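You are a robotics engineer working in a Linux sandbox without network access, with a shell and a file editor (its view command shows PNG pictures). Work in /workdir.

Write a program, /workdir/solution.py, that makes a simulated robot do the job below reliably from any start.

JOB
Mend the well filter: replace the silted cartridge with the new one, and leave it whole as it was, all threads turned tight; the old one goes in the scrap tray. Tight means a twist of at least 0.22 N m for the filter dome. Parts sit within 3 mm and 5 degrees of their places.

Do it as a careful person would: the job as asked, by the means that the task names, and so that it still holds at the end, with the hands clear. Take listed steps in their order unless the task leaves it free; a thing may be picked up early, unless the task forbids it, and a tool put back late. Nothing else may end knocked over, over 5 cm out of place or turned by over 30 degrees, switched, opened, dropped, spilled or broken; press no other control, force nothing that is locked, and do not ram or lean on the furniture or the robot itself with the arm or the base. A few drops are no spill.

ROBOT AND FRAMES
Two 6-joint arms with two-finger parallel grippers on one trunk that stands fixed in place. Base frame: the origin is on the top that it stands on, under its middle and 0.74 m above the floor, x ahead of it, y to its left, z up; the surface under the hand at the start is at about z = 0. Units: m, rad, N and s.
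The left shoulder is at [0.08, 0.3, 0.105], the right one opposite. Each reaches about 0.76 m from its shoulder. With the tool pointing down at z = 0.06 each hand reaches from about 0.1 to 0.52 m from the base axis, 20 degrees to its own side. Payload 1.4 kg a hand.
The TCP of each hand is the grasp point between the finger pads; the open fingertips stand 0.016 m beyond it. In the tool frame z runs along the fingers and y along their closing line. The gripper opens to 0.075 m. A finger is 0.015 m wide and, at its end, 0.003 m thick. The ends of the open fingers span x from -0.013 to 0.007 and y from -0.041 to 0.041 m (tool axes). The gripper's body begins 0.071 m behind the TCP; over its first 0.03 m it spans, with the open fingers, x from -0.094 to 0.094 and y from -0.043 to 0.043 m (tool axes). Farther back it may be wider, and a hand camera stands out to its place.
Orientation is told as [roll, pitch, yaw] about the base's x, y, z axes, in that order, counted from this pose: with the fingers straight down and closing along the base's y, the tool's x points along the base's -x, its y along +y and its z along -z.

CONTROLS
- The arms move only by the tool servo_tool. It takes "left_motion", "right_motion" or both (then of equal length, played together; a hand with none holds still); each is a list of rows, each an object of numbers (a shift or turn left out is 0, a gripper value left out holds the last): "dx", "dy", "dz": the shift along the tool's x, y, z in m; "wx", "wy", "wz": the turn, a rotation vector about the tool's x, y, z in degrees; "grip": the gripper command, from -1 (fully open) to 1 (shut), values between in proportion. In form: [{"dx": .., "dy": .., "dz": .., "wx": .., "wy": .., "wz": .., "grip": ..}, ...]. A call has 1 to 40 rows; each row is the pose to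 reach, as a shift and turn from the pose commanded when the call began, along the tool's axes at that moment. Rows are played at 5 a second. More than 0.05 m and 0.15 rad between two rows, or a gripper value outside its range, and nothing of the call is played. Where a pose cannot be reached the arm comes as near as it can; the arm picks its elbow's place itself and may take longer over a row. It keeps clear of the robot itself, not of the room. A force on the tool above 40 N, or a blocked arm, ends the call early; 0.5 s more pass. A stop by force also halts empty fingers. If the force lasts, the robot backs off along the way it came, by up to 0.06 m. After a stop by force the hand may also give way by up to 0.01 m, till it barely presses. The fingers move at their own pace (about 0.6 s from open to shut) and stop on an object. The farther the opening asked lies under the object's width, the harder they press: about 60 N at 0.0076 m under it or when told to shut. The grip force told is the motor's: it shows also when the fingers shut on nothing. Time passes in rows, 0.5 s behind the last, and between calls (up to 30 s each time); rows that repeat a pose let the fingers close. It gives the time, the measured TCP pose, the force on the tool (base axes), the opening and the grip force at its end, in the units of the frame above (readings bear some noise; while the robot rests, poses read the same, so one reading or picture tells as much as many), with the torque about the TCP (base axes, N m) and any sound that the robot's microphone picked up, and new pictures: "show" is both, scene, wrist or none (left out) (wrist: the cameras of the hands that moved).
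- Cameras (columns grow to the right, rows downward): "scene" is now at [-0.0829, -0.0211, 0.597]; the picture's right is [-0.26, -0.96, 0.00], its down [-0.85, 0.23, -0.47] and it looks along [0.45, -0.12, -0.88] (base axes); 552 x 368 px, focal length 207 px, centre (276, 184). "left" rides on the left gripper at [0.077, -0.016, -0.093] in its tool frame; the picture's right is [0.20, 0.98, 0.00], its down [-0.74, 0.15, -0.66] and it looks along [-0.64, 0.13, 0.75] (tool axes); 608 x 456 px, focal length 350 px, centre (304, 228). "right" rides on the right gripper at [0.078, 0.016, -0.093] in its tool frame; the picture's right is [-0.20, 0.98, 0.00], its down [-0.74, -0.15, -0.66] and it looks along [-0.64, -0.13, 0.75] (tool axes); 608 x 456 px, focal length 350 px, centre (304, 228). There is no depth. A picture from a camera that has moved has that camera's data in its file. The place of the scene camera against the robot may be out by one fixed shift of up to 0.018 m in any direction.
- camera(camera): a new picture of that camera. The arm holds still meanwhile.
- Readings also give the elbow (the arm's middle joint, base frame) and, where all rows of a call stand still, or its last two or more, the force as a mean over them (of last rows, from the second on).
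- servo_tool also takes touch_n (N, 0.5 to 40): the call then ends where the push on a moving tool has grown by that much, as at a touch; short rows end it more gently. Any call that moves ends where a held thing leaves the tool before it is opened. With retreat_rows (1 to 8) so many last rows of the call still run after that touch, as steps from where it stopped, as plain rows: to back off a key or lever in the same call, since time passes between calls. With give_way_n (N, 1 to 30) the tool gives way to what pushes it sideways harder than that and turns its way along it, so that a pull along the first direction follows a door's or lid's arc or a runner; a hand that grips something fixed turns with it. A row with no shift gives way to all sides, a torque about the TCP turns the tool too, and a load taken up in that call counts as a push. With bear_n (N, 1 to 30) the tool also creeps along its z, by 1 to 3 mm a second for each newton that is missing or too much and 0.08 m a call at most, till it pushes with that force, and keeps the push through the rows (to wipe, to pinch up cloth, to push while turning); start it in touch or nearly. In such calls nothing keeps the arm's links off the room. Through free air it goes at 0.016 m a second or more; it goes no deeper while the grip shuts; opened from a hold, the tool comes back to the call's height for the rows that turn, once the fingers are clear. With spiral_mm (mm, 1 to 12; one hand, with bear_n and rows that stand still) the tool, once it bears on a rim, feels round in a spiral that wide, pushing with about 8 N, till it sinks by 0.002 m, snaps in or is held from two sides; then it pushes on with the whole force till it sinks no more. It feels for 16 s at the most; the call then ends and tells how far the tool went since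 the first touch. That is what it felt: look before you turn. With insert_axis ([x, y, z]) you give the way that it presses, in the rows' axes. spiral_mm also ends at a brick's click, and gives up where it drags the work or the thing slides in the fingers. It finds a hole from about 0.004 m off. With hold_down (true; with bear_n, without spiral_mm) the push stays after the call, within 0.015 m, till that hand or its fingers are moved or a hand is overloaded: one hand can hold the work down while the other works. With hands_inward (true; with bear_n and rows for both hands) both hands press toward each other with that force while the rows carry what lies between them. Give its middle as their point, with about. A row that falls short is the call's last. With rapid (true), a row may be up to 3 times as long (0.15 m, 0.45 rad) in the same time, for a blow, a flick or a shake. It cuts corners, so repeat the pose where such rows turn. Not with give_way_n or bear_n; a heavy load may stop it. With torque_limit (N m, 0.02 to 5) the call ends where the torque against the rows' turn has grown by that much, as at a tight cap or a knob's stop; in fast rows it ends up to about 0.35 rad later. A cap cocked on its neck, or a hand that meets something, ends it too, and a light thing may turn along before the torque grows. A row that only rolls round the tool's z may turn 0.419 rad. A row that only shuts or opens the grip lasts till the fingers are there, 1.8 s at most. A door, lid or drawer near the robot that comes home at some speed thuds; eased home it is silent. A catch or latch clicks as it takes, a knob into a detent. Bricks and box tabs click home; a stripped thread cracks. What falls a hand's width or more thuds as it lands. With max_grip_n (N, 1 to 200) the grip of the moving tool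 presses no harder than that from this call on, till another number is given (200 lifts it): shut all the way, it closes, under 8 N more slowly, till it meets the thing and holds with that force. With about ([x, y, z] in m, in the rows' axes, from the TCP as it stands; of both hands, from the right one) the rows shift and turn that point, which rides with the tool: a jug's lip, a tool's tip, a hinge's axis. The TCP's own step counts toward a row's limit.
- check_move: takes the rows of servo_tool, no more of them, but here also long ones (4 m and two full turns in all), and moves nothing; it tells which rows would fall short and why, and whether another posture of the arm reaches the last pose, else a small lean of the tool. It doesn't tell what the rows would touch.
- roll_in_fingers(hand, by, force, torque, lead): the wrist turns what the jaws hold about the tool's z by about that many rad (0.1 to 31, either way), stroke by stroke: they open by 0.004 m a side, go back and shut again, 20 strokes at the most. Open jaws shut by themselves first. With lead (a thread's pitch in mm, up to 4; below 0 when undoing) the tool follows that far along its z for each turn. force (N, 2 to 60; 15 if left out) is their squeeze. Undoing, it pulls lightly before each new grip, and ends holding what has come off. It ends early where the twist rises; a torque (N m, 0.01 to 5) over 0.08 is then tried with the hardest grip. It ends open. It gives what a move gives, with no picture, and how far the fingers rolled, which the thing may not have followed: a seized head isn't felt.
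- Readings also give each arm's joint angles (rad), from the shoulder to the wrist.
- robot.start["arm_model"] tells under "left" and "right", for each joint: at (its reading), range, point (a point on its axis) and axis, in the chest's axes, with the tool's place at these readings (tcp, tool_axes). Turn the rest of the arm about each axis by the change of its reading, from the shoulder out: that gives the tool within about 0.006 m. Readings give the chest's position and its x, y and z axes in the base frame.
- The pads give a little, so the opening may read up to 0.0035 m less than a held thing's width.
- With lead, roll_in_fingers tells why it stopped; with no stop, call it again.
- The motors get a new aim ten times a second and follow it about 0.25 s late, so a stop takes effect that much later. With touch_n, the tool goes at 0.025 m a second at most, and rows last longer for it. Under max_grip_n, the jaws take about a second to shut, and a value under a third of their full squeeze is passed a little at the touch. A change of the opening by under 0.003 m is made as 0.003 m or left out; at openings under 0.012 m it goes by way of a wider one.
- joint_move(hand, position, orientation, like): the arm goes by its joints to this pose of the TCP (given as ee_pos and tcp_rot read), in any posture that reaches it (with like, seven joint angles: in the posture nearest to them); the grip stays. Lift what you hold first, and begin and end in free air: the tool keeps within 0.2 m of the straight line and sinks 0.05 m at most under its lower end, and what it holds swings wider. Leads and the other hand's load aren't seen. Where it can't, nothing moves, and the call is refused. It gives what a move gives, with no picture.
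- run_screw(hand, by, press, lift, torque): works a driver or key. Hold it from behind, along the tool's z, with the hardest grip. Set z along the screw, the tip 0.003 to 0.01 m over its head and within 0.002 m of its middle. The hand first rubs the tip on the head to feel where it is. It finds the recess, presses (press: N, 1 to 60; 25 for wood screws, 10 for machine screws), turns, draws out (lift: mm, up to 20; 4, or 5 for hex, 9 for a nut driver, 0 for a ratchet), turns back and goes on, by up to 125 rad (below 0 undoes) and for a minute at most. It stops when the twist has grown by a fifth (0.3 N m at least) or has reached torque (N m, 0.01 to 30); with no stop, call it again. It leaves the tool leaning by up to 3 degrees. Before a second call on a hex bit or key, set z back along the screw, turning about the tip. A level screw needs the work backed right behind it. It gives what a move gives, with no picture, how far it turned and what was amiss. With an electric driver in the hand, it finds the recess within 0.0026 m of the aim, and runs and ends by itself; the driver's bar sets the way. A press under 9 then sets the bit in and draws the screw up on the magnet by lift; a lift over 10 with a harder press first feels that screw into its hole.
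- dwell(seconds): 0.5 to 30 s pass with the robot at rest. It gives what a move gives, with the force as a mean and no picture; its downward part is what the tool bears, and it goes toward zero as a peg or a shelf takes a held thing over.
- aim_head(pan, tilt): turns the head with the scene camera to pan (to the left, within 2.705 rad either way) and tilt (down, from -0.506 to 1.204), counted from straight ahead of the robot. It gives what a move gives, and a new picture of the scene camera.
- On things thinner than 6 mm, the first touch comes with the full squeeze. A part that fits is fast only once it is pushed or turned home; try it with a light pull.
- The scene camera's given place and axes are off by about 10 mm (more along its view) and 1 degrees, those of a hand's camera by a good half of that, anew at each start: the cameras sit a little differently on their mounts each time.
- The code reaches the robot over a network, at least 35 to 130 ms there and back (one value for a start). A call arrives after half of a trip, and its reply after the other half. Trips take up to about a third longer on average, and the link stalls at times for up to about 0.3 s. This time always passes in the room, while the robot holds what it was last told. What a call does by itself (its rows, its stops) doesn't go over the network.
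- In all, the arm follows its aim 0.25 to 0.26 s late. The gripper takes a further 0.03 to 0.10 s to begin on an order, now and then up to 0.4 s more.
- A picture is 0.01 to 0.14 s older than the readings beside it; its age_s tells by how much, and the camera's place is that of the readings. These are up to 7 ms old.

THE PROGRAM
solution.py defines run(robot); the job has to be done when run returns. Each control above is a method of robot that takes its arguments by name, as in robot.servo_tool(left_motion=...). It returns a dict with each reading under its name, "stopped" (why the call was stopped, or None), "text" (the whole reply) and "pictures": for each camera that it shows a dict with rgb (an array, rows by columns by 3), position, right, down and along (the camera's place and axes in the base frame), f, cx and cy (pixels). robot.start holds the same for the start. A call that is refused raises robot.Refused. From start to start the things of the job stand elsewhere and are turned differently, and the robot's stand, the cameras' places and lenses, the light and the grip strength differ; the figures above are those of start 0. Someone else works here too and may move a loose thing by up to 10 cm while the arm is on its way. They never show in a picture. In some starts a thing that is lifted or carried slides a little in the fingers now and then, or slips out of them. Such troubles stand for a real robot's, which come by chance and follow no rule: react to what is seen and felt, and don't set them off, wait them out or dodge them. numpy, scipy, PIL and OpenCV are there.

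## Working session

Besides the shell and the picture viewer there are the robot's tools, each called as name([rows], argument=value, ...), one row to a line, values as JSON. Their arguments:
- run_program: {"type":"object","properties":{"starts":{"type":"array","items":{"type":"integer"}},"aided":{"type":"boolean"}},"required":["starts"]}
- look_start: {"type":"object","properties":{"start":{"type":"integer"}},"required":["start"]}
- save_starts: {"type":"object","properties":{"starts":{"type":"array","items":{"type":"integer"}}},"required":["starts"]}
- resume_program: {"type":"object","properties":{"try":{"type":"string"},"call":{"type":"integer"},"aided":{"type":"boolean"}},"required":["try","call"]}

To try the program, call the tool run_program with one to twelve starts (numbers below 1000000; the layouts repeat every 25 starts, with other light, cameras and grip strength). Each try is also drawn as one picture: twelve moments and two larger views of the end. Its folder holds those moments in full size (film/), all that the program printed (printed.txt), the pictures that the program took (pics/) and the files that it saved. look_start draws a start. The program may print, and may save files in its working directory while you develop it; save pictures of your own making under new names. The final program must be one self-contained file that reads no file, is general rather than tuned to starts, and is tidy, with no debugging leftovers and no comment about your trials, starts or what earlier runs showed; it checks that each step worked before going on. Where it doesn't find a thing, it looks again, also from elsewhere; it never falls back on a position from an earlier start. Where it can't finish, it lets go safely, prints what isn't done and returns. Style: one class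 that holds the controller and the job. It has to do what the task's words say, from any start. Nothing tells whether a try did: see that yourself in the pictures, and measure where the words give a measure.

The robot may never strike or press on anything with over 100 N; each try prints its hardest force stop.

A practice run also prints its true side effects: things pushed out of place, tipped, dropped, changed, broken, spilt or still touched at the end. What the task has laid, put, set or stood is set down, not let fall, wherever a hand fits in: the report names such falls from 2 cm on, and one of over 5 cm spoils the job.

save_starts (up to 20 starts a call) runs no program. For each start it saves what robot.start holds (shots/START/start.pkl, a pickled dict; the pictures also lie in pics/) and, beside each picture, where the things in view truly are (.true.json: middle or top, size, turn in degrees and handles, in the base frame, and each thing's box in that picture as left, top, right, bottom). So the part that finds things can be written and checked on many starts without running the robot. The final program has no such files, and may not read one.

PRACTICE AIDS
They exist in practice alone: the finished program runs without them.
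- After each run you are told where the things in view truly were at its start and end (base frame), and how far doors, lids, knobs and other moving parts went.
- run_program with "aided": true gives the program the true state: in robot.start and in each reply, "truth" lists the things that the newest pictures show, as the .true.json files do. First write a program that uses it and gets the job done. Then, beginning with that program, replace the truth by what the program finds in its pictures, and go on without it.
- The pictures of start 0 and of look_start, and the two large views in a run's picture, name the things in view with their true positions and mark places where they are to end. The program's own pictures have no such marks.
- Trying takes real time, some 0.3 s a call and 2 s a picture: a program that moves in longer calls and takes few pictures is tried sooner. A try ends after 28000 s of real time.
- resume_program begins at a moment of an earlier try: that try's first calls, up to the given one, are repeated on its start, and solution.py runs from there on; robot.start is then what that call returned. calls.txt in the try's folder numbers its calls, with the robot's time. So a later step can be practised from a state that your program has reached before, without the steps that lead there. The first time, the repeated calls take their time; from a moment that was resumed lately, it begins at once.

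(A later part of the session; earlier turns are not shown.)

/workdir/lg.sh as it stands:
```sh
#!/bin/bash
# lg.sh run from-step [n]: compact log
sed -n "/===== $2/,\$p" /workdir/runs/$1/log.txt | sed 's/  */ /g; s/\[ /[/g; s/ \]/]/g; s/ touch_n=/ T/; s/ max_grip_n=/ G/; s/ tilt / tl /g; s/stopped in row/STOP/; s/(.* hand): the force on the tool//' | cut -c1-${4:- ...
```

```bash
cd /workdir; ./lg.sh 017_start15 refit_screen 48 150; ./lg.sh 017_start1 refit_dome 200 150 | sed -n '18,52p'; echo ...; ./lg.sh 017_start1 tighten 200 150 | tail -14
```

```text
217 ===== refit_screen
217 TAKE screen @[376.5 315.8 40.] [461s]
217 plan -> (left 0.279 -0.057)
218 t=353 l n=12 [137.4 -43.4 113.6] yaw -4 tl 16.4 F [1 0 3] Mz 0.05 w 0.075 
219 search screen hand 0.91 [167.8 -42.3 0.] 0
219 fit True {'filter': 0.27, 'bung': 0.71, 'screen': 0.5} tool [-0.8 0.1 0.5] moved [0.3 -1.1 -0.] err[-0.3 -0.1 -0.5] tl 0.0/0
220 t=354 l n=2 [164.4 -43.1 82.1] yaw -3 tl 16.2 F [10 -1 2] Mz 0.03 w 0.075 
220 GRASP screen @[544.6 272.3 50.] [468s]
221 t=356 l n=6 T12 [170. -43.4 72.1] yaw -3 tl 17.7 F [3 0 3] Mz 0.05 w 0.075 
222 t=358 l n=8 T12 [168.5 -45. 48.9] yaw -4 tl 16.4 F [0 1 2] Mz 0.0 w 0.075 
223 t=359 l n=1 [170.5 -43. 50.5] yaw -3 tl 16.3 F [-12 0 -2] Mz -0.09 w 0.075 
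224 t=360 l n=1 [165.2 -43.1 47.1] yaw -2 tl 15.1 F [-3 0 -3] Mz -0.05 w 0.075 
225 t=361 l n=1 [167.2 -43.5 49.5] yaw -2 tl 15.4 F [-1 1 -2] Mz -0.06 w 0.075 
226 t=363 l n=4 G50 [168.2 -43.1 51.] yaw -2 tl 15.8 F [1 0 0] Mz -0.06 w 0.0558 
227 skip screen err[-1.3 0.9 -1.5] tl 0.0/0
228 t=364 l n=3 [169.7 -42.9 58.5] yaw -2 tl 16.1 F [-9 1 -4] Mz -0.02 w 0.0558 [bung [170.4 -44.4 75.] t1] [scre [170.4 -44.4 40.] t1]
229 t=365 l n=3 [168.2 -43.2 64.] yaw -2 tl 15.7 F [1 0 -4] Mz -0.08 w 0.0558 [bung [168.4 -44.3 79.] t0] [scre [167.4 -44.3 44.] t0]
230 t=367 l n=4 [167.1 -42.7 75.3] yaw -2 tl 15.4 F [4 -1 -1] Mz -0.05 w 0.0558 [bung [175.4 -45.4 108.] t4] [scre [177.4 -44.5 72.] t4]
230 PUT screen @[376.5 315.8 40.] filter [486s]
230 BRING screen @[376.5 315.8 40.] [486s]
231 skip screen err[-10.5 1.4 -17.2] tl 0.3/4
232 t=372 l n=16 [1. 1. 160.4] yaw 3 tl 17.6 F [-6 0 -4] Mz 0.07 w 0.0544 [bung [-15. 0.2 167.] t47] [scre [12. -0.2 144.] t47]
233 skip screen err[-10.4 0.7 -4.1] tl 1.9/47
233 bring -> 0.050
233 LOWER screen @[376.5 315.8 40.] 0.050 [499s]
234 t=373 l n=2 [-2.1 1.3 157.3] yaw 2 tl 14.7 F [-7 1 -4] Mz 0.03 w 0.0544 [bung [-14. 2.2 169.] t45] [scre [12. 2.8 145.] t45]
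235 t=374 l n=1 [-2. 0.1 154.7] yaw 2 tl 13.9 F [-7 0 -4] Mz 0.03 w 0.0544 [bung [-14. 1.2 166.] t44] [scre [12. 0.8 142.] t44]
236 t=375 l n=1 [1.1 0.1 155.5] yaw 2 tl 14.2 F [-7 0 -4] Mz 0.08 w 0.0544 [bung [-11. 1.2 167.] t44] [scre [15. 0.8 143.] t44]
237 t=376 l n=1 [1.8 -1.6 155.9] yaw 1 tl 14.3 F [-4 1 -3] Mz 0.02 w 0.0544 [bung [-10. -0.9 167.] t45] [scre [16. -0.2 143.] t45]
238 t=377 l n=1 [2. -0.1 156.5] yaw 1 tl 14.4 F [-3 -1 -3] Mz 0.07 w 0.0544 [bung [-10. -0.9 168.] t45] [scre [16. -0.2 144.] t45]
239 t=378 l n=4 T8 [2.6 -0.2 151.1] yaw 1 tl 14.9 F [-6 0 -3] Mz 0.02 w 0.0544 [bung [-10. 0.1 163.] t45] [scre [17. -0.2 139.] t45] STOP 4  changed b
239 lower -> False
240 t=379 l n=4 [0.8 -1.2 161.6] yaw 1 tl 14.5 F [-8 -1 -5] Mz -0.02 w 0.0544 [bung [-11. 0.2 173.] t45] [scre [15. -0.2 149.] t45]
241 skip screen err[-14.7 -1. -7.8] tl 1.6/45
241 LOWER screen @[376.5 315.8 40.] 0.050 [512s]
242 t=380 l n=2 [-0.7 0.9 155.1] yaw 3 tl 15.1 F [7 -1 3] Mz -0.05 w 0.0544 [bung [-13. 0.2 166.] t45] [scre [13. 0.8 142.] t45]
243 t=381 l n=1 [1.5 -0.8 155.8] yaw 3 tl 15.9 F [8 0 3] Mz -0.03 w 0.0544 [bung [-11. 0.2 167.] t46] [scre [16. 0.8 143.] t46]
244 t=382 l n=1 [1.4 1.5 155.8] yaw 3 tl 15.9 F [7 -1 3] Mz 0.01 w 0.0544 [bung [-11. 1.2 167.] t46] [scre [16. 1.8 143.] t46]
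245 t=383 l n=1 [-1. -0. 155.6] yaw 3 tl 15.8 F [7 0 3] Mz -0.08 w 0.0544 [bung [-13. 1.2 167.] t46] [scre [13. 1.8 143.] t46]
246 t=384 l n=1 [0.8 0.6 157.5] yaw 3 tl 16.2 F [-7 0 -4] Mz -0.03 w 0.0544 [bung [-12. 1.2 169.] t46] [scre [15. 1.8 145.] t46]
247 t=385 l n=4 T8 [-1.5 1.1 151.1] yaw 3 tl 15.9 F [-6 -1 -4] Mz 0.0 w 0.0544 [bung [-14. 1.2 163.] t46] [scre [13. 1.8 139.] t46] STOP 4  changed by
247 lower -> False
248 t=387 l n=4 [-3.4 0.4 161.5] yaw 3 tl 15.6 F [-7 0 -4] Mz 0.0 w 0.0544 [bung [-16. 1.2 173.] t46] [scre [11. 1.8 149.] t46]
249 skip screen err[-14.5 -1.8 -8.] tl 0.2/46
249 LOWER screen @[376.5 315.8 40.] 0.050 [529s]
250 t=388 l n=2 [-1.4 0.9 155.4] yaw 3 tl 15.1 F [2 0 2] Mz 0.08 w 0.0544 [bung [-14. 1.2 167.] t45] [scre [13. 1.8 143.] t45]
251 t=388 l n=1 [2.6 1. 156.6] yaw 3 tl 15.5 F [-7 -1 -4] Mz 0.04 w 0.0544 [bung [-10. 1.1 168.] t46] [scre [17. 1.8 144.] t46]
252 t=389 l n=1 [-0.1 0.5 154.3] yaw 3 tl 15.1 F [7 0 3] Mz 0.06 w 0.0544 [bung [-12. 1.2 165.] t45] [scre [14. 1.8 142.] t45]
247 BRING dome @[252.7 -183. 62.] [515s]
248 fit True {'filter': 0.0, 'dome': 0.49} tool [0. 0. -0.] moved [-0.1 0. -0.] err[-1.7 -0.8 -0.2] tl 0.2/0 dyaw -0
249 t=388 r n=19 [-0.1 0.2 232.] yaw 32 tl 21.9 F [2 3 4] Mz 0.02 w 0.0125 [dome [-0. 1. 183.] t1]
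250 fit True {'filter': 0.0, 'dome': 0.58} tool [0. -0. -0.] moved [-0.1 -0. -0.] err[-0.5 -0.7 -0.4] tl 0.6/1 dyaw -0
250 bring -> 0.546
250 LOWER dome @[252.7 -183. 62.] 0.546 [525s]
251 t=389 r n=2 [-0.4 0.4 227.3] yaw 31 tl 22.2 F [4 0 3] Mz 0.07 w 0.0125 [dome [-0. 1. 178.] t0]
252 t=390 r n=1 [0.8 -0.1 226.4] yaw 30 tl 22.3 F [3 2 3] Mz 0.09 w 0.0125 [dome [1. 1. 177.] t0]
253 t=391 r n=1 [0.3 -0.3 226.9] yaw 30 tl 22.5 F [3 0 0] Mz 0.09 w 0.0125 [dome [1. 0. 178.] t0]
254 t=392 r n=4 T8 [-0.9 -0.5 215.9] yaw 30 tl 22.5 F [2 1 3] Mz 0.04 w 0.0125 [dome [0. 0. 167.] t0]
255 t=394 r n=4 T8 [1.2 -0.9 205.2] yaw 31 tl 22.3 F [2 3 2] Mz -0.03 w 0.0125 [dome [1. 0. 156.] t0]
256 t=395 r n=4 T8 [0.6 -1.7 192.6] yaw 31 tl 22.6 F [3 2 3] Mz -0.06 w 0.0125 [dome [1. -1. 143.] t0]
257 t=396 r n=4 T8 [-0.3 1.1 183.] yaw 30 tl 22.5 F [2 1 2] Mz 0.01 w 0.0125 [dome [1. 1. 134.] t0]
258 t=398 r n=4 T8 [0.3 -1.2 171.2] yaw 31 tl 22.3 F [2 3 3] Mz -0.04 w 0.0125 [dome [1. -1. 122.] t0]
259 t=399 r n=4 T8 [-0.5 0.3 160.2] yaw 31 tl 22.2 F [6 4 4] Mz 0.07 w 0.0125 [dome [0. 0. 111.] t0]
260 t=400 r n=2 T6 [-0.3 0.1 159.9] yaw 31 tl 22.4 F [-3 -3 -3] Mz 0.02 w 0.0125 [dome [0. 0. 111.] t0] STOP 2  changed by as much as was asked; the c
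260 lower -> True
260 LET_GO dome @[252.7 -183. 62.] filter [538s]
261 t=402 r n=2 [-0.3 0.2 160.] yaw 31 tl 22.4 F [0 -1 -1] Mz 0.06 w 0.075 [dome [0. 0. 111.] t0]
261 ===== tighten
262 t=402 r n=1 [1.3 1.5 171.2] yaw 31 tl 22.6 F [-3 -2 -5] Mz 0.01 w 0.075 
263 t=404 r n=4 [-1.1 -0.9 170.6] yaw 31 tl 2.0 F [-3 -1 -4] Mz -0.06 w 0.075 
264 fit True {'filter': 0.76, 'dome': 0.53} tool [-0.2 0.5 0.] moved [-0. -0.4 0.4] err[-0. -0.2 -0.1] tl 0.1/0 dyaw 0
264 fit True {'filter': 0.76, 'dome': 0.49} tool [-0. 0.1 0.] moved [-0.1 0. 0.1] err[-0.1 -0.2 -0.1] tl 0.1/0 dyaw -0
265 t=405 r n=3 [-0.3 -0.5 158.8] yaw 32 tl 0.1 F [0 1 3] Mz -0.06 w 0.075 
266 t=407 r n=4 G200 [0.5 0. 157.9] yaw 31 tl 0.1 F [-2 -1 0] Mz -0.04 w 0.0125 
267 t=412 r n=15 torque_limit=0.25 [-0.5 -0.8 156.8] yaw -59 tl 0.4 F [6 2 0] Mz 0.09 w 0.0125 
267 twist -> -1.572
268 t=413 r n=2 [-2.3 -1.9 157.3] yaw -59 tl 0.6 F [3 2 -1] Mz 0.03 w 0.075 
269 t=414 r n=1 [-0.9 -0.5 168.7] yaw -59 tl 2.9 F [-1 1 -2] Mz -0.01 w 0.075 
270 t=420 r n=28 [-0.3 3. 167.2] yaw 120 tl 3.5 F [2 3 2] Mz -0.05 w 0.075 
271 fit True {'filter': 0.77, 'dome': 0.62} tool [-0.1 0.1 0.] moved [0.1 -0.1 -0.2] err[0.2 0. 0.] tl 0.2/0 dyaw -0
271 fit True {'filter': 0.77, 'dome': 0.62} tool [0. -0. -0.] moved [0. -0.1 0.] err[0.2 -0. 0.] tl 0.2/0 dyaw 0
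272 t=422 r n=3 [-1.1 -3.7 159.8] yaw 123 tl 0.6 F [-1 1 3] Mz -0.07 w 0.075 
273 t=422 r n=1 [-0.2 -1.1 158.6] yaw 123 tl 1.0 F [-3 -4 -4] Mz -0.05 w 0.075 
...
318 twist -> -0.012
319 t=541 r n=4 [0.5 -1. 150.6] yaw 38 tl 0.2 F [-2 2 4] Mz 0.4 w 0.0123 
319 twist -> -0.042
320 t=542 r n=4 [0.3 -0.7 150.5] yaw 36 tl 0.1 F [1 1 9] Mz 0.42 w 0.0123 
320 twist -> -0.037
321 t=543 r n=4 [0.5 -0.5 150.7] yaw 33 tl 0.2 F [-2 -2 7] Mz 0.43 w 0.0123 
321 twist -> -0.051
322 t=545 r n=4 [-0.4 0. 150.3] yaw 30 tl 0.3 F [7 2 16] Mz 0.49 w 0.0123 
322 twist -> -0.048
323 t=546 r n=4 [-0.5 -0. 150.6] yaw 29 tl 0.3 F [-1 -3 7] Mz 0.74 w 0.0123 
323 twist -> -0.023
324 t=547 r n=2 [-2.6 1.6 148.6] yaw 24 tl 0.9 F [-3 -1 -1] Mz 0.03 w 0.075 
325 t=548 r n=1 [-0.3 3.3 156.7] yaw 24 tl 0.5 F [1 0 -2] Mz -0.01 w 0.075 
326 t=551 r n=12 [98.8 -116.9 210.6] yaw 1 tl 17.0 F [6 1 3] Mz -0.04 w 0.075 
```

```bash
cd /workdir && ls && ls runs | tail -20 && cat mk.sh lg.sh && cat src/a_head.py src/b_arm.py
```

```text
lg.sh
mk.sh
pics
runs
shots
solution.py
src
start0
work
010_start15
010_start2
010_start22
010_start25
010_start4
011_start0
012_start0
013_start0
014_start1
015_start1
016_start0
016_start1
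017_start0
017_start1
017_start10
017_start15
017_start2
017_start3
017_start4
017_start7
#!/bin/bash
cd /workdir
if [ "$1" = final ]; then cat src/*.py > solution.py; else cat src/*.py work/debug.py > solution.py; [ -n "$1" ] && echo "RESUME=('$1','$2')" >> solution.py; fi
python -m pyflakes solution.py 2>/dev/null | grep -v "imported but\|redefinition\|RESUME\|never used" ; python -c "import ast;ast.parse(open('solution.py').read())"
#!/bin/bash
# lg.sh run from-step [n]: compact log
sed -n "/===== $2/,\$p" /workdir/runs/$1/log.txt | sed 's/  */ /g; s/\[ /[/g; s/ \]/]/g; s/ touch_n=/ T/; s/ max_grip_n=/ G/; s/ tilt / tl /g; s/stopped in row/STOP/; s/(.* hand): the force on the tool//' | cut -c1-${4:-170} | head -${3:-60}
"""Replaces the cartridge of a well filter.

All work is done in the frame of the filter's board: the origin is on the bench
under the filter's axis, x runs from IN to OUT and z is up. The scene camera finds
things roughly. The hand cameras fit the things' outlines, and the same fit
estimates how far each arm truly is from where its motors read it.
"""
from types import SimpleNamespace as Record

import cv2
import numpy as np
from scipy.linalg import block_diag
from scipy.ndimage import map_coordinates
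from scipy.spatial import ConvexHull
from scipy.spatial.transform import Rotation

MM, DEG = 1e-3, np.pi / 180
UP = np.array([0.0, 0.0, 1.0])
DOWNWARD = np.diag([-1.0, 1.0, -1.0, 1.0])
JOINTS = [0, 1, 3, 4, 5, 6]
BLUE, PALE, STEEL, DARK, RED, BROWN, SHADE = range(7)


# ---------------------------------------------------------------- rigid motions

def pose(shift=(0, 0, 0), turn=(0, 0, 0)):
    """The 4 x 4 pose of a shift and a rotation vector."""
    result = np.eye(4)
    result[:3, :3] = cv2.Rodrigues(np.array(turn, float))[0]
    result[:3, 3] = shift
    return result


def framed(position, axes):
    """The pose with this position and these three axes."""
    result = pose(position)
    result[:3, :3] = Rotation.from_matrix(np.transpose(axes)).as_matrix()
    return result


def upright(point, yaw=0.0):
    return pose(point, yaw * UP)


def raised(place, height):
    return pose(height * UP) @ place


def turned(place, turn, pivot):
    """A pose turned by a rotation vector about a point."""
    return pose(pivot, turn) @ pose(-np.asarray(pivot)) @ place


def gap(start, end):
    """The shift and the rotation vector from one pose to another."""
    turn = Rotation.from_matrix(end[:3, :3] @ start[:3, :3].T).as_rotvec()
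    return end[:3, 3] - start[:3, 3], turn


def blend(start, end, share):
    shift, turn = gap(start, end)
    return pose(shift * share) @ turned(start, turn * share, start[:3, 3])


def between(start, end, step):
    """Even steps on the straight way from one pose to another."""
    shift, turn = gap(start, end)
    count = int(max(norm(shift) / step, norm(turn) / 0.11)) + 1
    return [blend(start, end, k / count) for k in range(1, count + 1)]


def direction(heading):
    return np.array([np.cos(heading), np.sin(heading), 0])


def hand_pose(point, heading, tilt):
    """The tool at a point, with its fingers tilted from straight down toward a heading."""
    return upright(point, heading) @ pose(turn=(0, -tilt, 0)) @ DOWNWARD


def apply(place, points):
    return points @ np.swapaxes(place[..., :3, :3], -1, -2) + place[..., None, :3, 3]


def norm(vectors):
    return np.linalg.norm(vectors, axis=-1)


def wrap(angle, period=2 * np.pi):
    return (angle + period / 2) % period - period / 2


def yaw_of(place):
    """The direction at right angles to a pose's y axis, seen from above."""
    return np.arctan2(-place[0, 1], place[1, 1])


def ramp(values, low, high):
    return np.clip((values - low) / (high - low), 0, 1)


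def grid(*axes):
    return np.stack(np.meshgrid(*axes, indexing="ij"), -1).reshape(-1, len(axes))


def span(half, step):
    return np.arange(-round(half / step), round(half / step) + 1) * step


def standing(rows):
    """Upright poses from rows of x, y, z and yaw."""
    result = np.tile(np.eye(4), (len(rows), 1, 1))
    result[:, :3, :3] = Rotation.from_rotvec(rows[:, 3:] * UP).as_matrix()
    result[:, :3, 3] = rows[:, :3]
    return result


# ---------------------------------------------------------------- shapes (in mm)

def box(xs, ys, zs):
    return grid(xs, ys, zs)


def prism(radius, bottom, top, count=24):
    angles = np.arange(count) * 2 * np.pi / count
    return np.array([(radius * np.cos(a), radius * np.sin(a), z) for a in angles for z in (bottom, top)])


def line(start, end, outward, material, step=3.0):
    """Edge samples: point, tangent, outward direction and the material inside."""
    start, end = np.array(start, float), np.array(end, float)
    count = max(2, int(norm(end - start) / step))
    tangent = (end - start) / norm(end - start)
    return [(*(start + (end - start) * (k + 0.5) / count), *tangent, *outward, material) for k in range(count)]


def polygon(corners, material, step=3.0):
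    corners = np.array(corners, float)
    samples = []
    for start, end in zip(corners, np.roll(corners, 1, 0)):
        outward = (start + end) / 2 - corners.mean(0)
        samples += line(start, end, outward / norm(outward), material, step)
    return samples


def plate(x, y, z, length, width, material, step=3.0):
    signs = (1, 1), (1, -1), (-1, -1), (-1, 1)
    return polygon([(x + i * length / 2, y + j * width / 2, z) for i, j in signs], material, step)


def disc(x, y, z, radius, material, count):
    angles = np.arange(count) * 2 * np.pi / count
    return [(x + radius * c, y + radius * s, z, -s, c, 0, c, s, 0, material)
            for c, s in zip(np.cos(angles), np.sin(angles))]


def drum(radius, bottom, top, material, ends=(-1, 1), step=3.0):
    """Silhouette samples of a cylinder: radius, height, share of the arc, end and material."""
    heights = np.arange(bottom + step / 2, top, step)
    shares = np.linspace(-0.92, 0.92, int(2.9 * radius / step))
    return ([(radius, z, side, 0, material) for z in heights for side in (-1, 1)]
            + [(radius, top if end > 0 else bottom, share, end, material) for end in ends for share in shares])


def shape(solids, edges=(), drums=(), grip=0, stride=8, period=0):
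    """A thing as convex solids, fixed edges and silhouettes that move with the eye.

    grip is the height at which it is held, stride the step of a search for it, and
    period the turn in degrees after which it looks the same, 0 for a round thing.
    """
    edges, drums, corners = np.reshape(edges, (-1, 10)), np.reshape(drums, (-1, 5)), np.vstack(solids) * MM
    planes = [np.unique(ConvexHull(np.multiply(s, MM)).equations.round(7), axis=0) for s in solids]
    return Record(planes=planes, corners=corners, radius=norm(corners[:, :2]).max(), height=corners[:, 2].max(),
                  grip=grip * MM * UP, stride=stride * MM, period=period * DEG,
                  edges=edges[:, :9] * ([MM] * 3 + [1] * 6), drums=drums[:, :4] * [MM, MM, 1, 1],
                  material=np.r_[edges[:, 9], drums[:, 4]].astype(int))


def outline(form, eyes):
    """Points, tangents and outward directions of a shape's edges, seen from each eye."""
    radius, height, share, end = form.drums.T
    x, y, z = eyes.T[:, :, None]
    half = np.arccos(np.minimum(radius / np.hypot(x, y), 1))
    angle = np.arctan2(y, x) + np.where(end * (z - height) > 0, np.pi + share * (np.pi - half), share * half)
    c, s, arc = np.cos(angle), np.sin(angle), abs(end)
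    columns = radius * c, radius * s, height, -s * arc, c * arc, 1 - arc, c, s, end
    fixed = np.broadcast_to(form.edges, (len(eyes), *form.edges.shape))
    return np.split(np.concatenate([fixed, np.stack(np.broadcast_arrays(*columns), -1)], 1), 3, -1)


def distance(form, points):
    """A lower bound of the distance from points, in the shape's frame, to its solids."""
    return np.min([(points @ p[:, :3].T + p[:, 3]).max(-1) for p in form.planes], 0)


def blocks(form, eye, points, shrink=0.8 * MM):
    """Whether the shape lies between the eye and each of the points."""
    blocked = np.zeros(len(points), bool)
    for planes in form.planes:
        start = planes[:, :3] @ eye + planes[:, 3] + shrink
        rate = (points - eye) @ planes[:, :3].T + 1e-12
        crossing = -start / rate
        blocked |= np.where(rate < 0, crossing, 0).max(1).clip(0) < np.where(rate > 0, crossing, 1).min(1).clip(max=1)
    return blocked


def cartridge(material, core):
    return shape([prism(24, 0, 68.8)], disc(0, 0, 68.7, *core, 24), drum(23.9, 1, 67.8, material), grip=58)


def finger_section(z, back, outer):
    return box((back, 7), (0, outer), (z,))


SHAPES = {
    "filter": shape(
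        [box((-110, 110), (-60, 60), (0, 14)), prism(41, 14, 50), prism(35, 50, 63),
         box((-106, 106), (-12, 12), (20, 47)), box((-226, -154), (-60, 10), (0, 22))],
        plate(0, -52, 14, 130, 12.2, PALE) + [s for x in (-72, 72) for s in plate(x, -32, 14, 26.2, 12.2, PALE)]
        + [s for x in (-98, 98) for y in (-48, 48) for s in disc(x, y, 14, 3.9, STEEL, 10)],
        drum(43.6, 14.5, 15, BLUE, [-1]) + drum(41.1, 22, 49.7, BLUE, [1]) + drum(34.1, 63, 63.5, BLUE, [1]),
        stride=10, period=360),
    "dome": shape(
        [prism(41, 0, 14), prism(35.8, 14, 75), box((-26, 26), (-6, 6), (75, 96))],
        plate(0, 0, 95.3, 54.1, 12, SHADE) + plate(0, 0, 76.8, 54.6, 12.4, SHADE),
        drum(41.5, 2, 12, BLUE, []) + drum(41, 12, 12.6, BLUE, [1]) + drum(35.8, 70.1, 74.1, BLUE), grip=97),
    "screen": shape([prism(28.2, 0, 60)], disc(0, 0, 59.8, 28.2, STEEL, 48), drum(27.9, 2, 60, SHADE, [-1]), grip=50),
    "bung": shape([prism(8, 0, 12), prism(22, 12, 16), prism(9, 16, 32)], (),
                  drum(21.75, 11.4, 16.1, DARK) + drum(9.1, 16, 31.3, DARK, [1]), grip=35, stride=6),
    "old cartridge": cartridge(BROWN, (12, STEEL)),
    "new cartridge": cartridge(PALE, (9.5, DARK)),
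    "tray": shape([box((-95, 95), (-70, 70), (0, 35))],
                  plate(0, 0, 35, 190, 140, RED, 8) + plate(0, 0, 0, 186, 136, RED, 8), stride=22, period=180),
    "leaflet": shape([np.vstack([box((-210, 210), (-97, 97), (0,)), box((-210, 210), (45, 60), (265,))])],
                     polygon([(-210, -96, 0), (210, -96, 0), (210, 55, 265), (-210, 55, 265)], PALE, 30),
                     stride=35, period=360),
    "finger": shape(
        [np.vstack([finger_section(15, -3, 2), finger_section(-10, -25, 6)]),
         np.vstack([finger_section(-10, -25, 6), finger_section(-55, -55, 23), finger_section(-71, -55, 27)])],
        line((7.3, 2.5, 12), (7.35, 5.3, -4), (0, 1, 0), DARK, 2) + line((7.75, 9.3, -20), (8, 19.5, -45), (0, 1, 0), DARK)
        + line((-6.7, -0.5, 11), (-29.2, 0.3, -15), (0, -1, 0), DARK)
        + line((5.4, 0.7, 16), (5.4, 2.3, 16), (1, 0, 1), DARK, 0.25)),
}


# Heights of the parts' feet in the filter (the bung's in the screen), and what each must clear to come off.
SEATS = {"dome": 0.053, "screen": 0.04, "bung": 0.049, "old cartridge": 0.028, "new cartridge": 0.028}
CLEAR_HEIGHT = {"dome": 0.122, "screen": 0.098, "bung": 0.101, "old cartridge": 0.064, "new cartridge": 0.064}
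WIDTHS = {"dome": 0.0125, "screen": 0.055, "bung": 0.017, "old cartridge": 0.046, "new cartridge": 0.046}
SQUEEZE = {"dome": 200, "screen": 50, "bung": 40, "old cartridge": 45, "new cartridge": 45}
LEAD, THREAD_ANGLE = 3 * MM / (2 * np.pi), 6 * np.pi
THREAD_START = SEATS["dome"] + LEAD * THREAD_ANGLE
TIGHT = 0.7  # N m as the motors read it, which leaves room for their friction

# The score from which a search counts as a find, and the extra room left round roughly known things.
CLEARLY = {"filter": 0.28, "leaflet": 0.35, "tray": 0.3, "new cartridge": 0.65, "old cartridge": 0.3,
           "dome": 0.3, "screen": 0.3, "bung": 0.4}
DOUBT = {"leaflet": 20 * MM, "tray": 5 * MM}

# How far a thing may be from its recorded pose: shifts along and turns about its own axes.
FIXED = np.full(6, 1e-5)
SEATED = np.r_[1.5 * MM, 1.5 * MM, 1.5 * MM, 1 * DEG, 1 * DEG, 1e-5]
TURNING = np.r_[1 * MM, 1 * MM, 1 * MM, 0.3 * DEG, 0.3 * DEG, 2 * DEG]
LOOSE = np.r_[4 * MM, 4 * MM, 1e-5, 1e-5, 1e-5, 2 * DEG]
HELD = np.r_[3 * MM, 1.5 * MM, 3 * MM, 1.5 * DEG, 4 * DEG, 1e-5]

# Calibration views of the filter: swing and tilt in degrees, distance behind it and height.
VIEWS = [(0, 15, 0.07, 0.2), (40, 10, 0.07, 0.18), (70, 5, 0.06, 0.18), (0, 25, 0.07, 0.18),
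         (-40, 10, 0.07, 0.18), (-70, 5, 0.06, 0.18), (0, 10, 0.04, 0.19)]
SWINGS = np.array([0, 15, -15, 30, -30, 50, -50, 70, -70, 90, -90]) * DEG
TILTS = np.array([10, 3, 16, 22, 28, -5]) * DEG

ROW = "dx", "dy", "dz", "wx", "wy", "wz"
FRICTION = np.array([0.04, 0.1, 0.15, 0.5, 0.4, 0.55]) * DEG
POLE = np.c_[np.linspace((0, 0, 0.01), (-0.16, 0, 0.31), 10), [0.055] + [0.028] * 9]

# Spheres round the gripper's body, camera and wrist, in the tool frame: x, y, z and radius.
HAND = np.vstack([np.c_[grid((-78, -39, 0, 39, 78), (-27, 27), (-88,)), np.full(10, 19)],
                  [(80, 0, -100, 34), (40, 0, -115, 25), (-44, 0, -125, 45), (-44, 0, -175, 45)]]) * MM
FINGER = np.array([(1, 1, 13, 4), (-3, 2, 3, 6), (-16, 3, -12, 8), (0, 5, -14, 7), (-32, 8, -32, 10),
                   (-3, 8, -32, 9), (-45, 14, -55, 14), (-8, 14, -55, 14)]) * MM

# Standard deviations of an arm's errors: joint offsets, sag, its stand, its camera's
# mount, and what is left over at one posture.
ARM_SPREAD = np.r_[[2 * DEG] * 6, [1 * DEG] * 3, 15 * MM, 15 * MM, 6 * MM, 0.5 * DEG, 0.5 * DEG, 3 * DEG,
                   [4.5 * MM] * 3, [0.6 * DEG] * 3, [0.7 * MM] * 3, [0.2 * DEG] * 3]


class FilterService:
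    """The controller of the robot and the steps of the job."""

    def __init__(self, robot):
        self.robot = robot
        self.pivot = np.zeros(3)
        self.things = {}
        self.arms = [self.describe_arm(side) for side in ("left", "right")]
        self.gaze, self.overviews = robot.start["head pan, tilt"], []
        self.take_readings(robot.start)
        for arm in self.arms:
            arm.aim, arm.sense = arm.q, np.zeros(6)

    # ------------------------------------------------------------ the arms and their errors

    def describe_arm(self, side):
        start = self.robot.start
        model, picture = start["arm_model"][side], start["pictures"][side]
        chest = framed(start["chest position"], start["chest axes"])
        axes = np.array(model["axis"])[JOINTS] @ chest[:3, :3].T
        camera = framed(picture["position"], [picture[axis] for axis in ("right", "down", "along")])
        zero = np.array(model["at"])[JOINTS]
        return Record(side=side, zero=zero, q=zero, limits=np.array(model["range"])[JOINTS].T,
                      points=apply(chest, np.array(model["point"])[JOINTS]), axes=axes / norm(axes)[:, None],
                      tcp=chest @ framed(model["tcp"], model["tool_axes"]),
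                      mount=np.linalg.inv(self.reading(start, side)) @ camera,
                      errors=np.zeros(len(ARM_SPREAD)), cov=np.diag(ARM_SPREAD ** 2), calibrated=False)

    @staticmethod
    def reading(reply, side):
        turn = Rotation.from_euler("xyz", reply[side + "_tcp_rot"]).as_rotvec()
        return pose(reply[side + "_ee_pos"], turn) @ DOWNWARD

    def take_readings(self, reply):
        """Takes over the joint angles; what was learnt of a posture fades as the arm leaves it."""
        self.reply = reply
        for arm in self.arms:
            angles = np.array(reply[arm.side + "_joint angles"])[JOINTS]
            q = self.correct(arm, angles, self.chain(arm, angles)[0], self.reading(reply, arm.side))
            keep = np.r_[np.ones(21), np.full(6, np.exp(-norm(q - arm.q) / 0.5))]
            arm.errors = arm.errors * keep
            arm.cov = arm.cov * np.outer(keep, keep) + np.diag((1 - keep ** 2) * ARM_SPREAD ** 2)
            arm.q, arm.width = q, reply[arm.side + "_grip_width"]

    @staticmethod
    def chain(arm, q):
        """The tool's pose at these joint angles, with a point on each joint's axis and the axes."""
        place, points, axes = np.eye(4), [], []
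        for point, axis, angle in zip(arm.points, arm.axes, q - arm.zero):
            points.append(place[:3, :3] @ point + place[:3, 3])
            axes.append(place[:3, :3] @ axis)
            link = pose(point, axis * angle)
            link[:3, 3] -= link[:3, :3] @ point
            place = place @ link
        return place @ arm.tcp, np.array(points), np.array(axes)

    def correct(self, arm, q, now, goal):
        """One Newton step of the joints that takes the tool from one pose toward another."""
        tool, points, axes = self.chain(arm, q)
        jacobian = np.vstack([np.cross(axes, tool[:3, 3] - points).T, 0.2 * axes.T])
        shift, turn = gap(now, goal)
        step = jacobian.T @ np.linalg.solve(jacobian @ jacobian.T + 1e-6 * np.eye(6), np.r_[shift, 0.2 * turn])
        return q + step * min(1, 0.5 / (abs(step).max() + 1e-9))

    def stand(self, arm, errors=None):
        """Where this arm's base frame truly lies, with the filter taken as fixed."""
        errors = arm.errors if errors is None else errors
        return turned(pose(errors[9:12]), errors[12:15], self.pivot)

    def tool(self, arm=None, q=None, errors=None):
        """The true pose of an arm's tool."""
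        arm = arm or self.arm
        q, errors = arm.q if q is None else q, arm.errors if errors is None else errors
        tool, points, axes = self.chain(arm, q)
        levers = np.cross(axes, tool[:3, 3] - points)[:, 2] / 0.3
        true_q = q + errors[:6] + np.r_[0, errors[6:9], 0, 0] * levers
        return self.stand(arm, errors) @ self.chain(arm, true_q)[0] @ pose(errors[21:24], errors[24:27])

    def solve(self, arm, goal, q=None):
        """The joint angles that bring the tool truly to a pose, or None."""
        q = arm.q if q is None else q
        back = np.linalg.inv(self.stand(arm))
        for _ in range(16):
            q, before = self.correct(arm, q, back @ self.tool(arm, q), back @ goal), q
            if abs(q - before).max() < 2e-3:
                return q
        return None

    def fingers(self, arm, width=None):
        """The poses of the two fingers in the tool frame; one is the other's mirror image."""
        finger = pose((0, (arm.width if width is None else width) / 2, 0))
        return finger, np.diag([1.0, -1, 1, 1]) @ finger

    def spheres(self, arm, q, width=None):
        """Centres and radii of spheres that cover an arm and its hand."""
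        tool, (_, points, axes) = self.tool(arm, q), self.chain(arm, q)
        crook = points[2] + 0.24 * np.cross(points[3] - points[2], axes[2])
        bones = (points[1], points[2], 7), (crook, points[3], 7), (points[4], points[5], 2)
        links = apply(self.stand(arm), np.vstack([np.linspace(*bone) for bone in bones]))
        hand = np.vstack([HAND[:, :3]] + [apply(f, FINGER[:, :3]) for f in self.fingers(arm, width)])
        radii = np.r_[np.full(len(links), 42 * MM), HAND[:, 3], FINGER[:, 3], FINGER[:, 3]]
        return np.vstack([links, apply(tool, hand)]), radii
```

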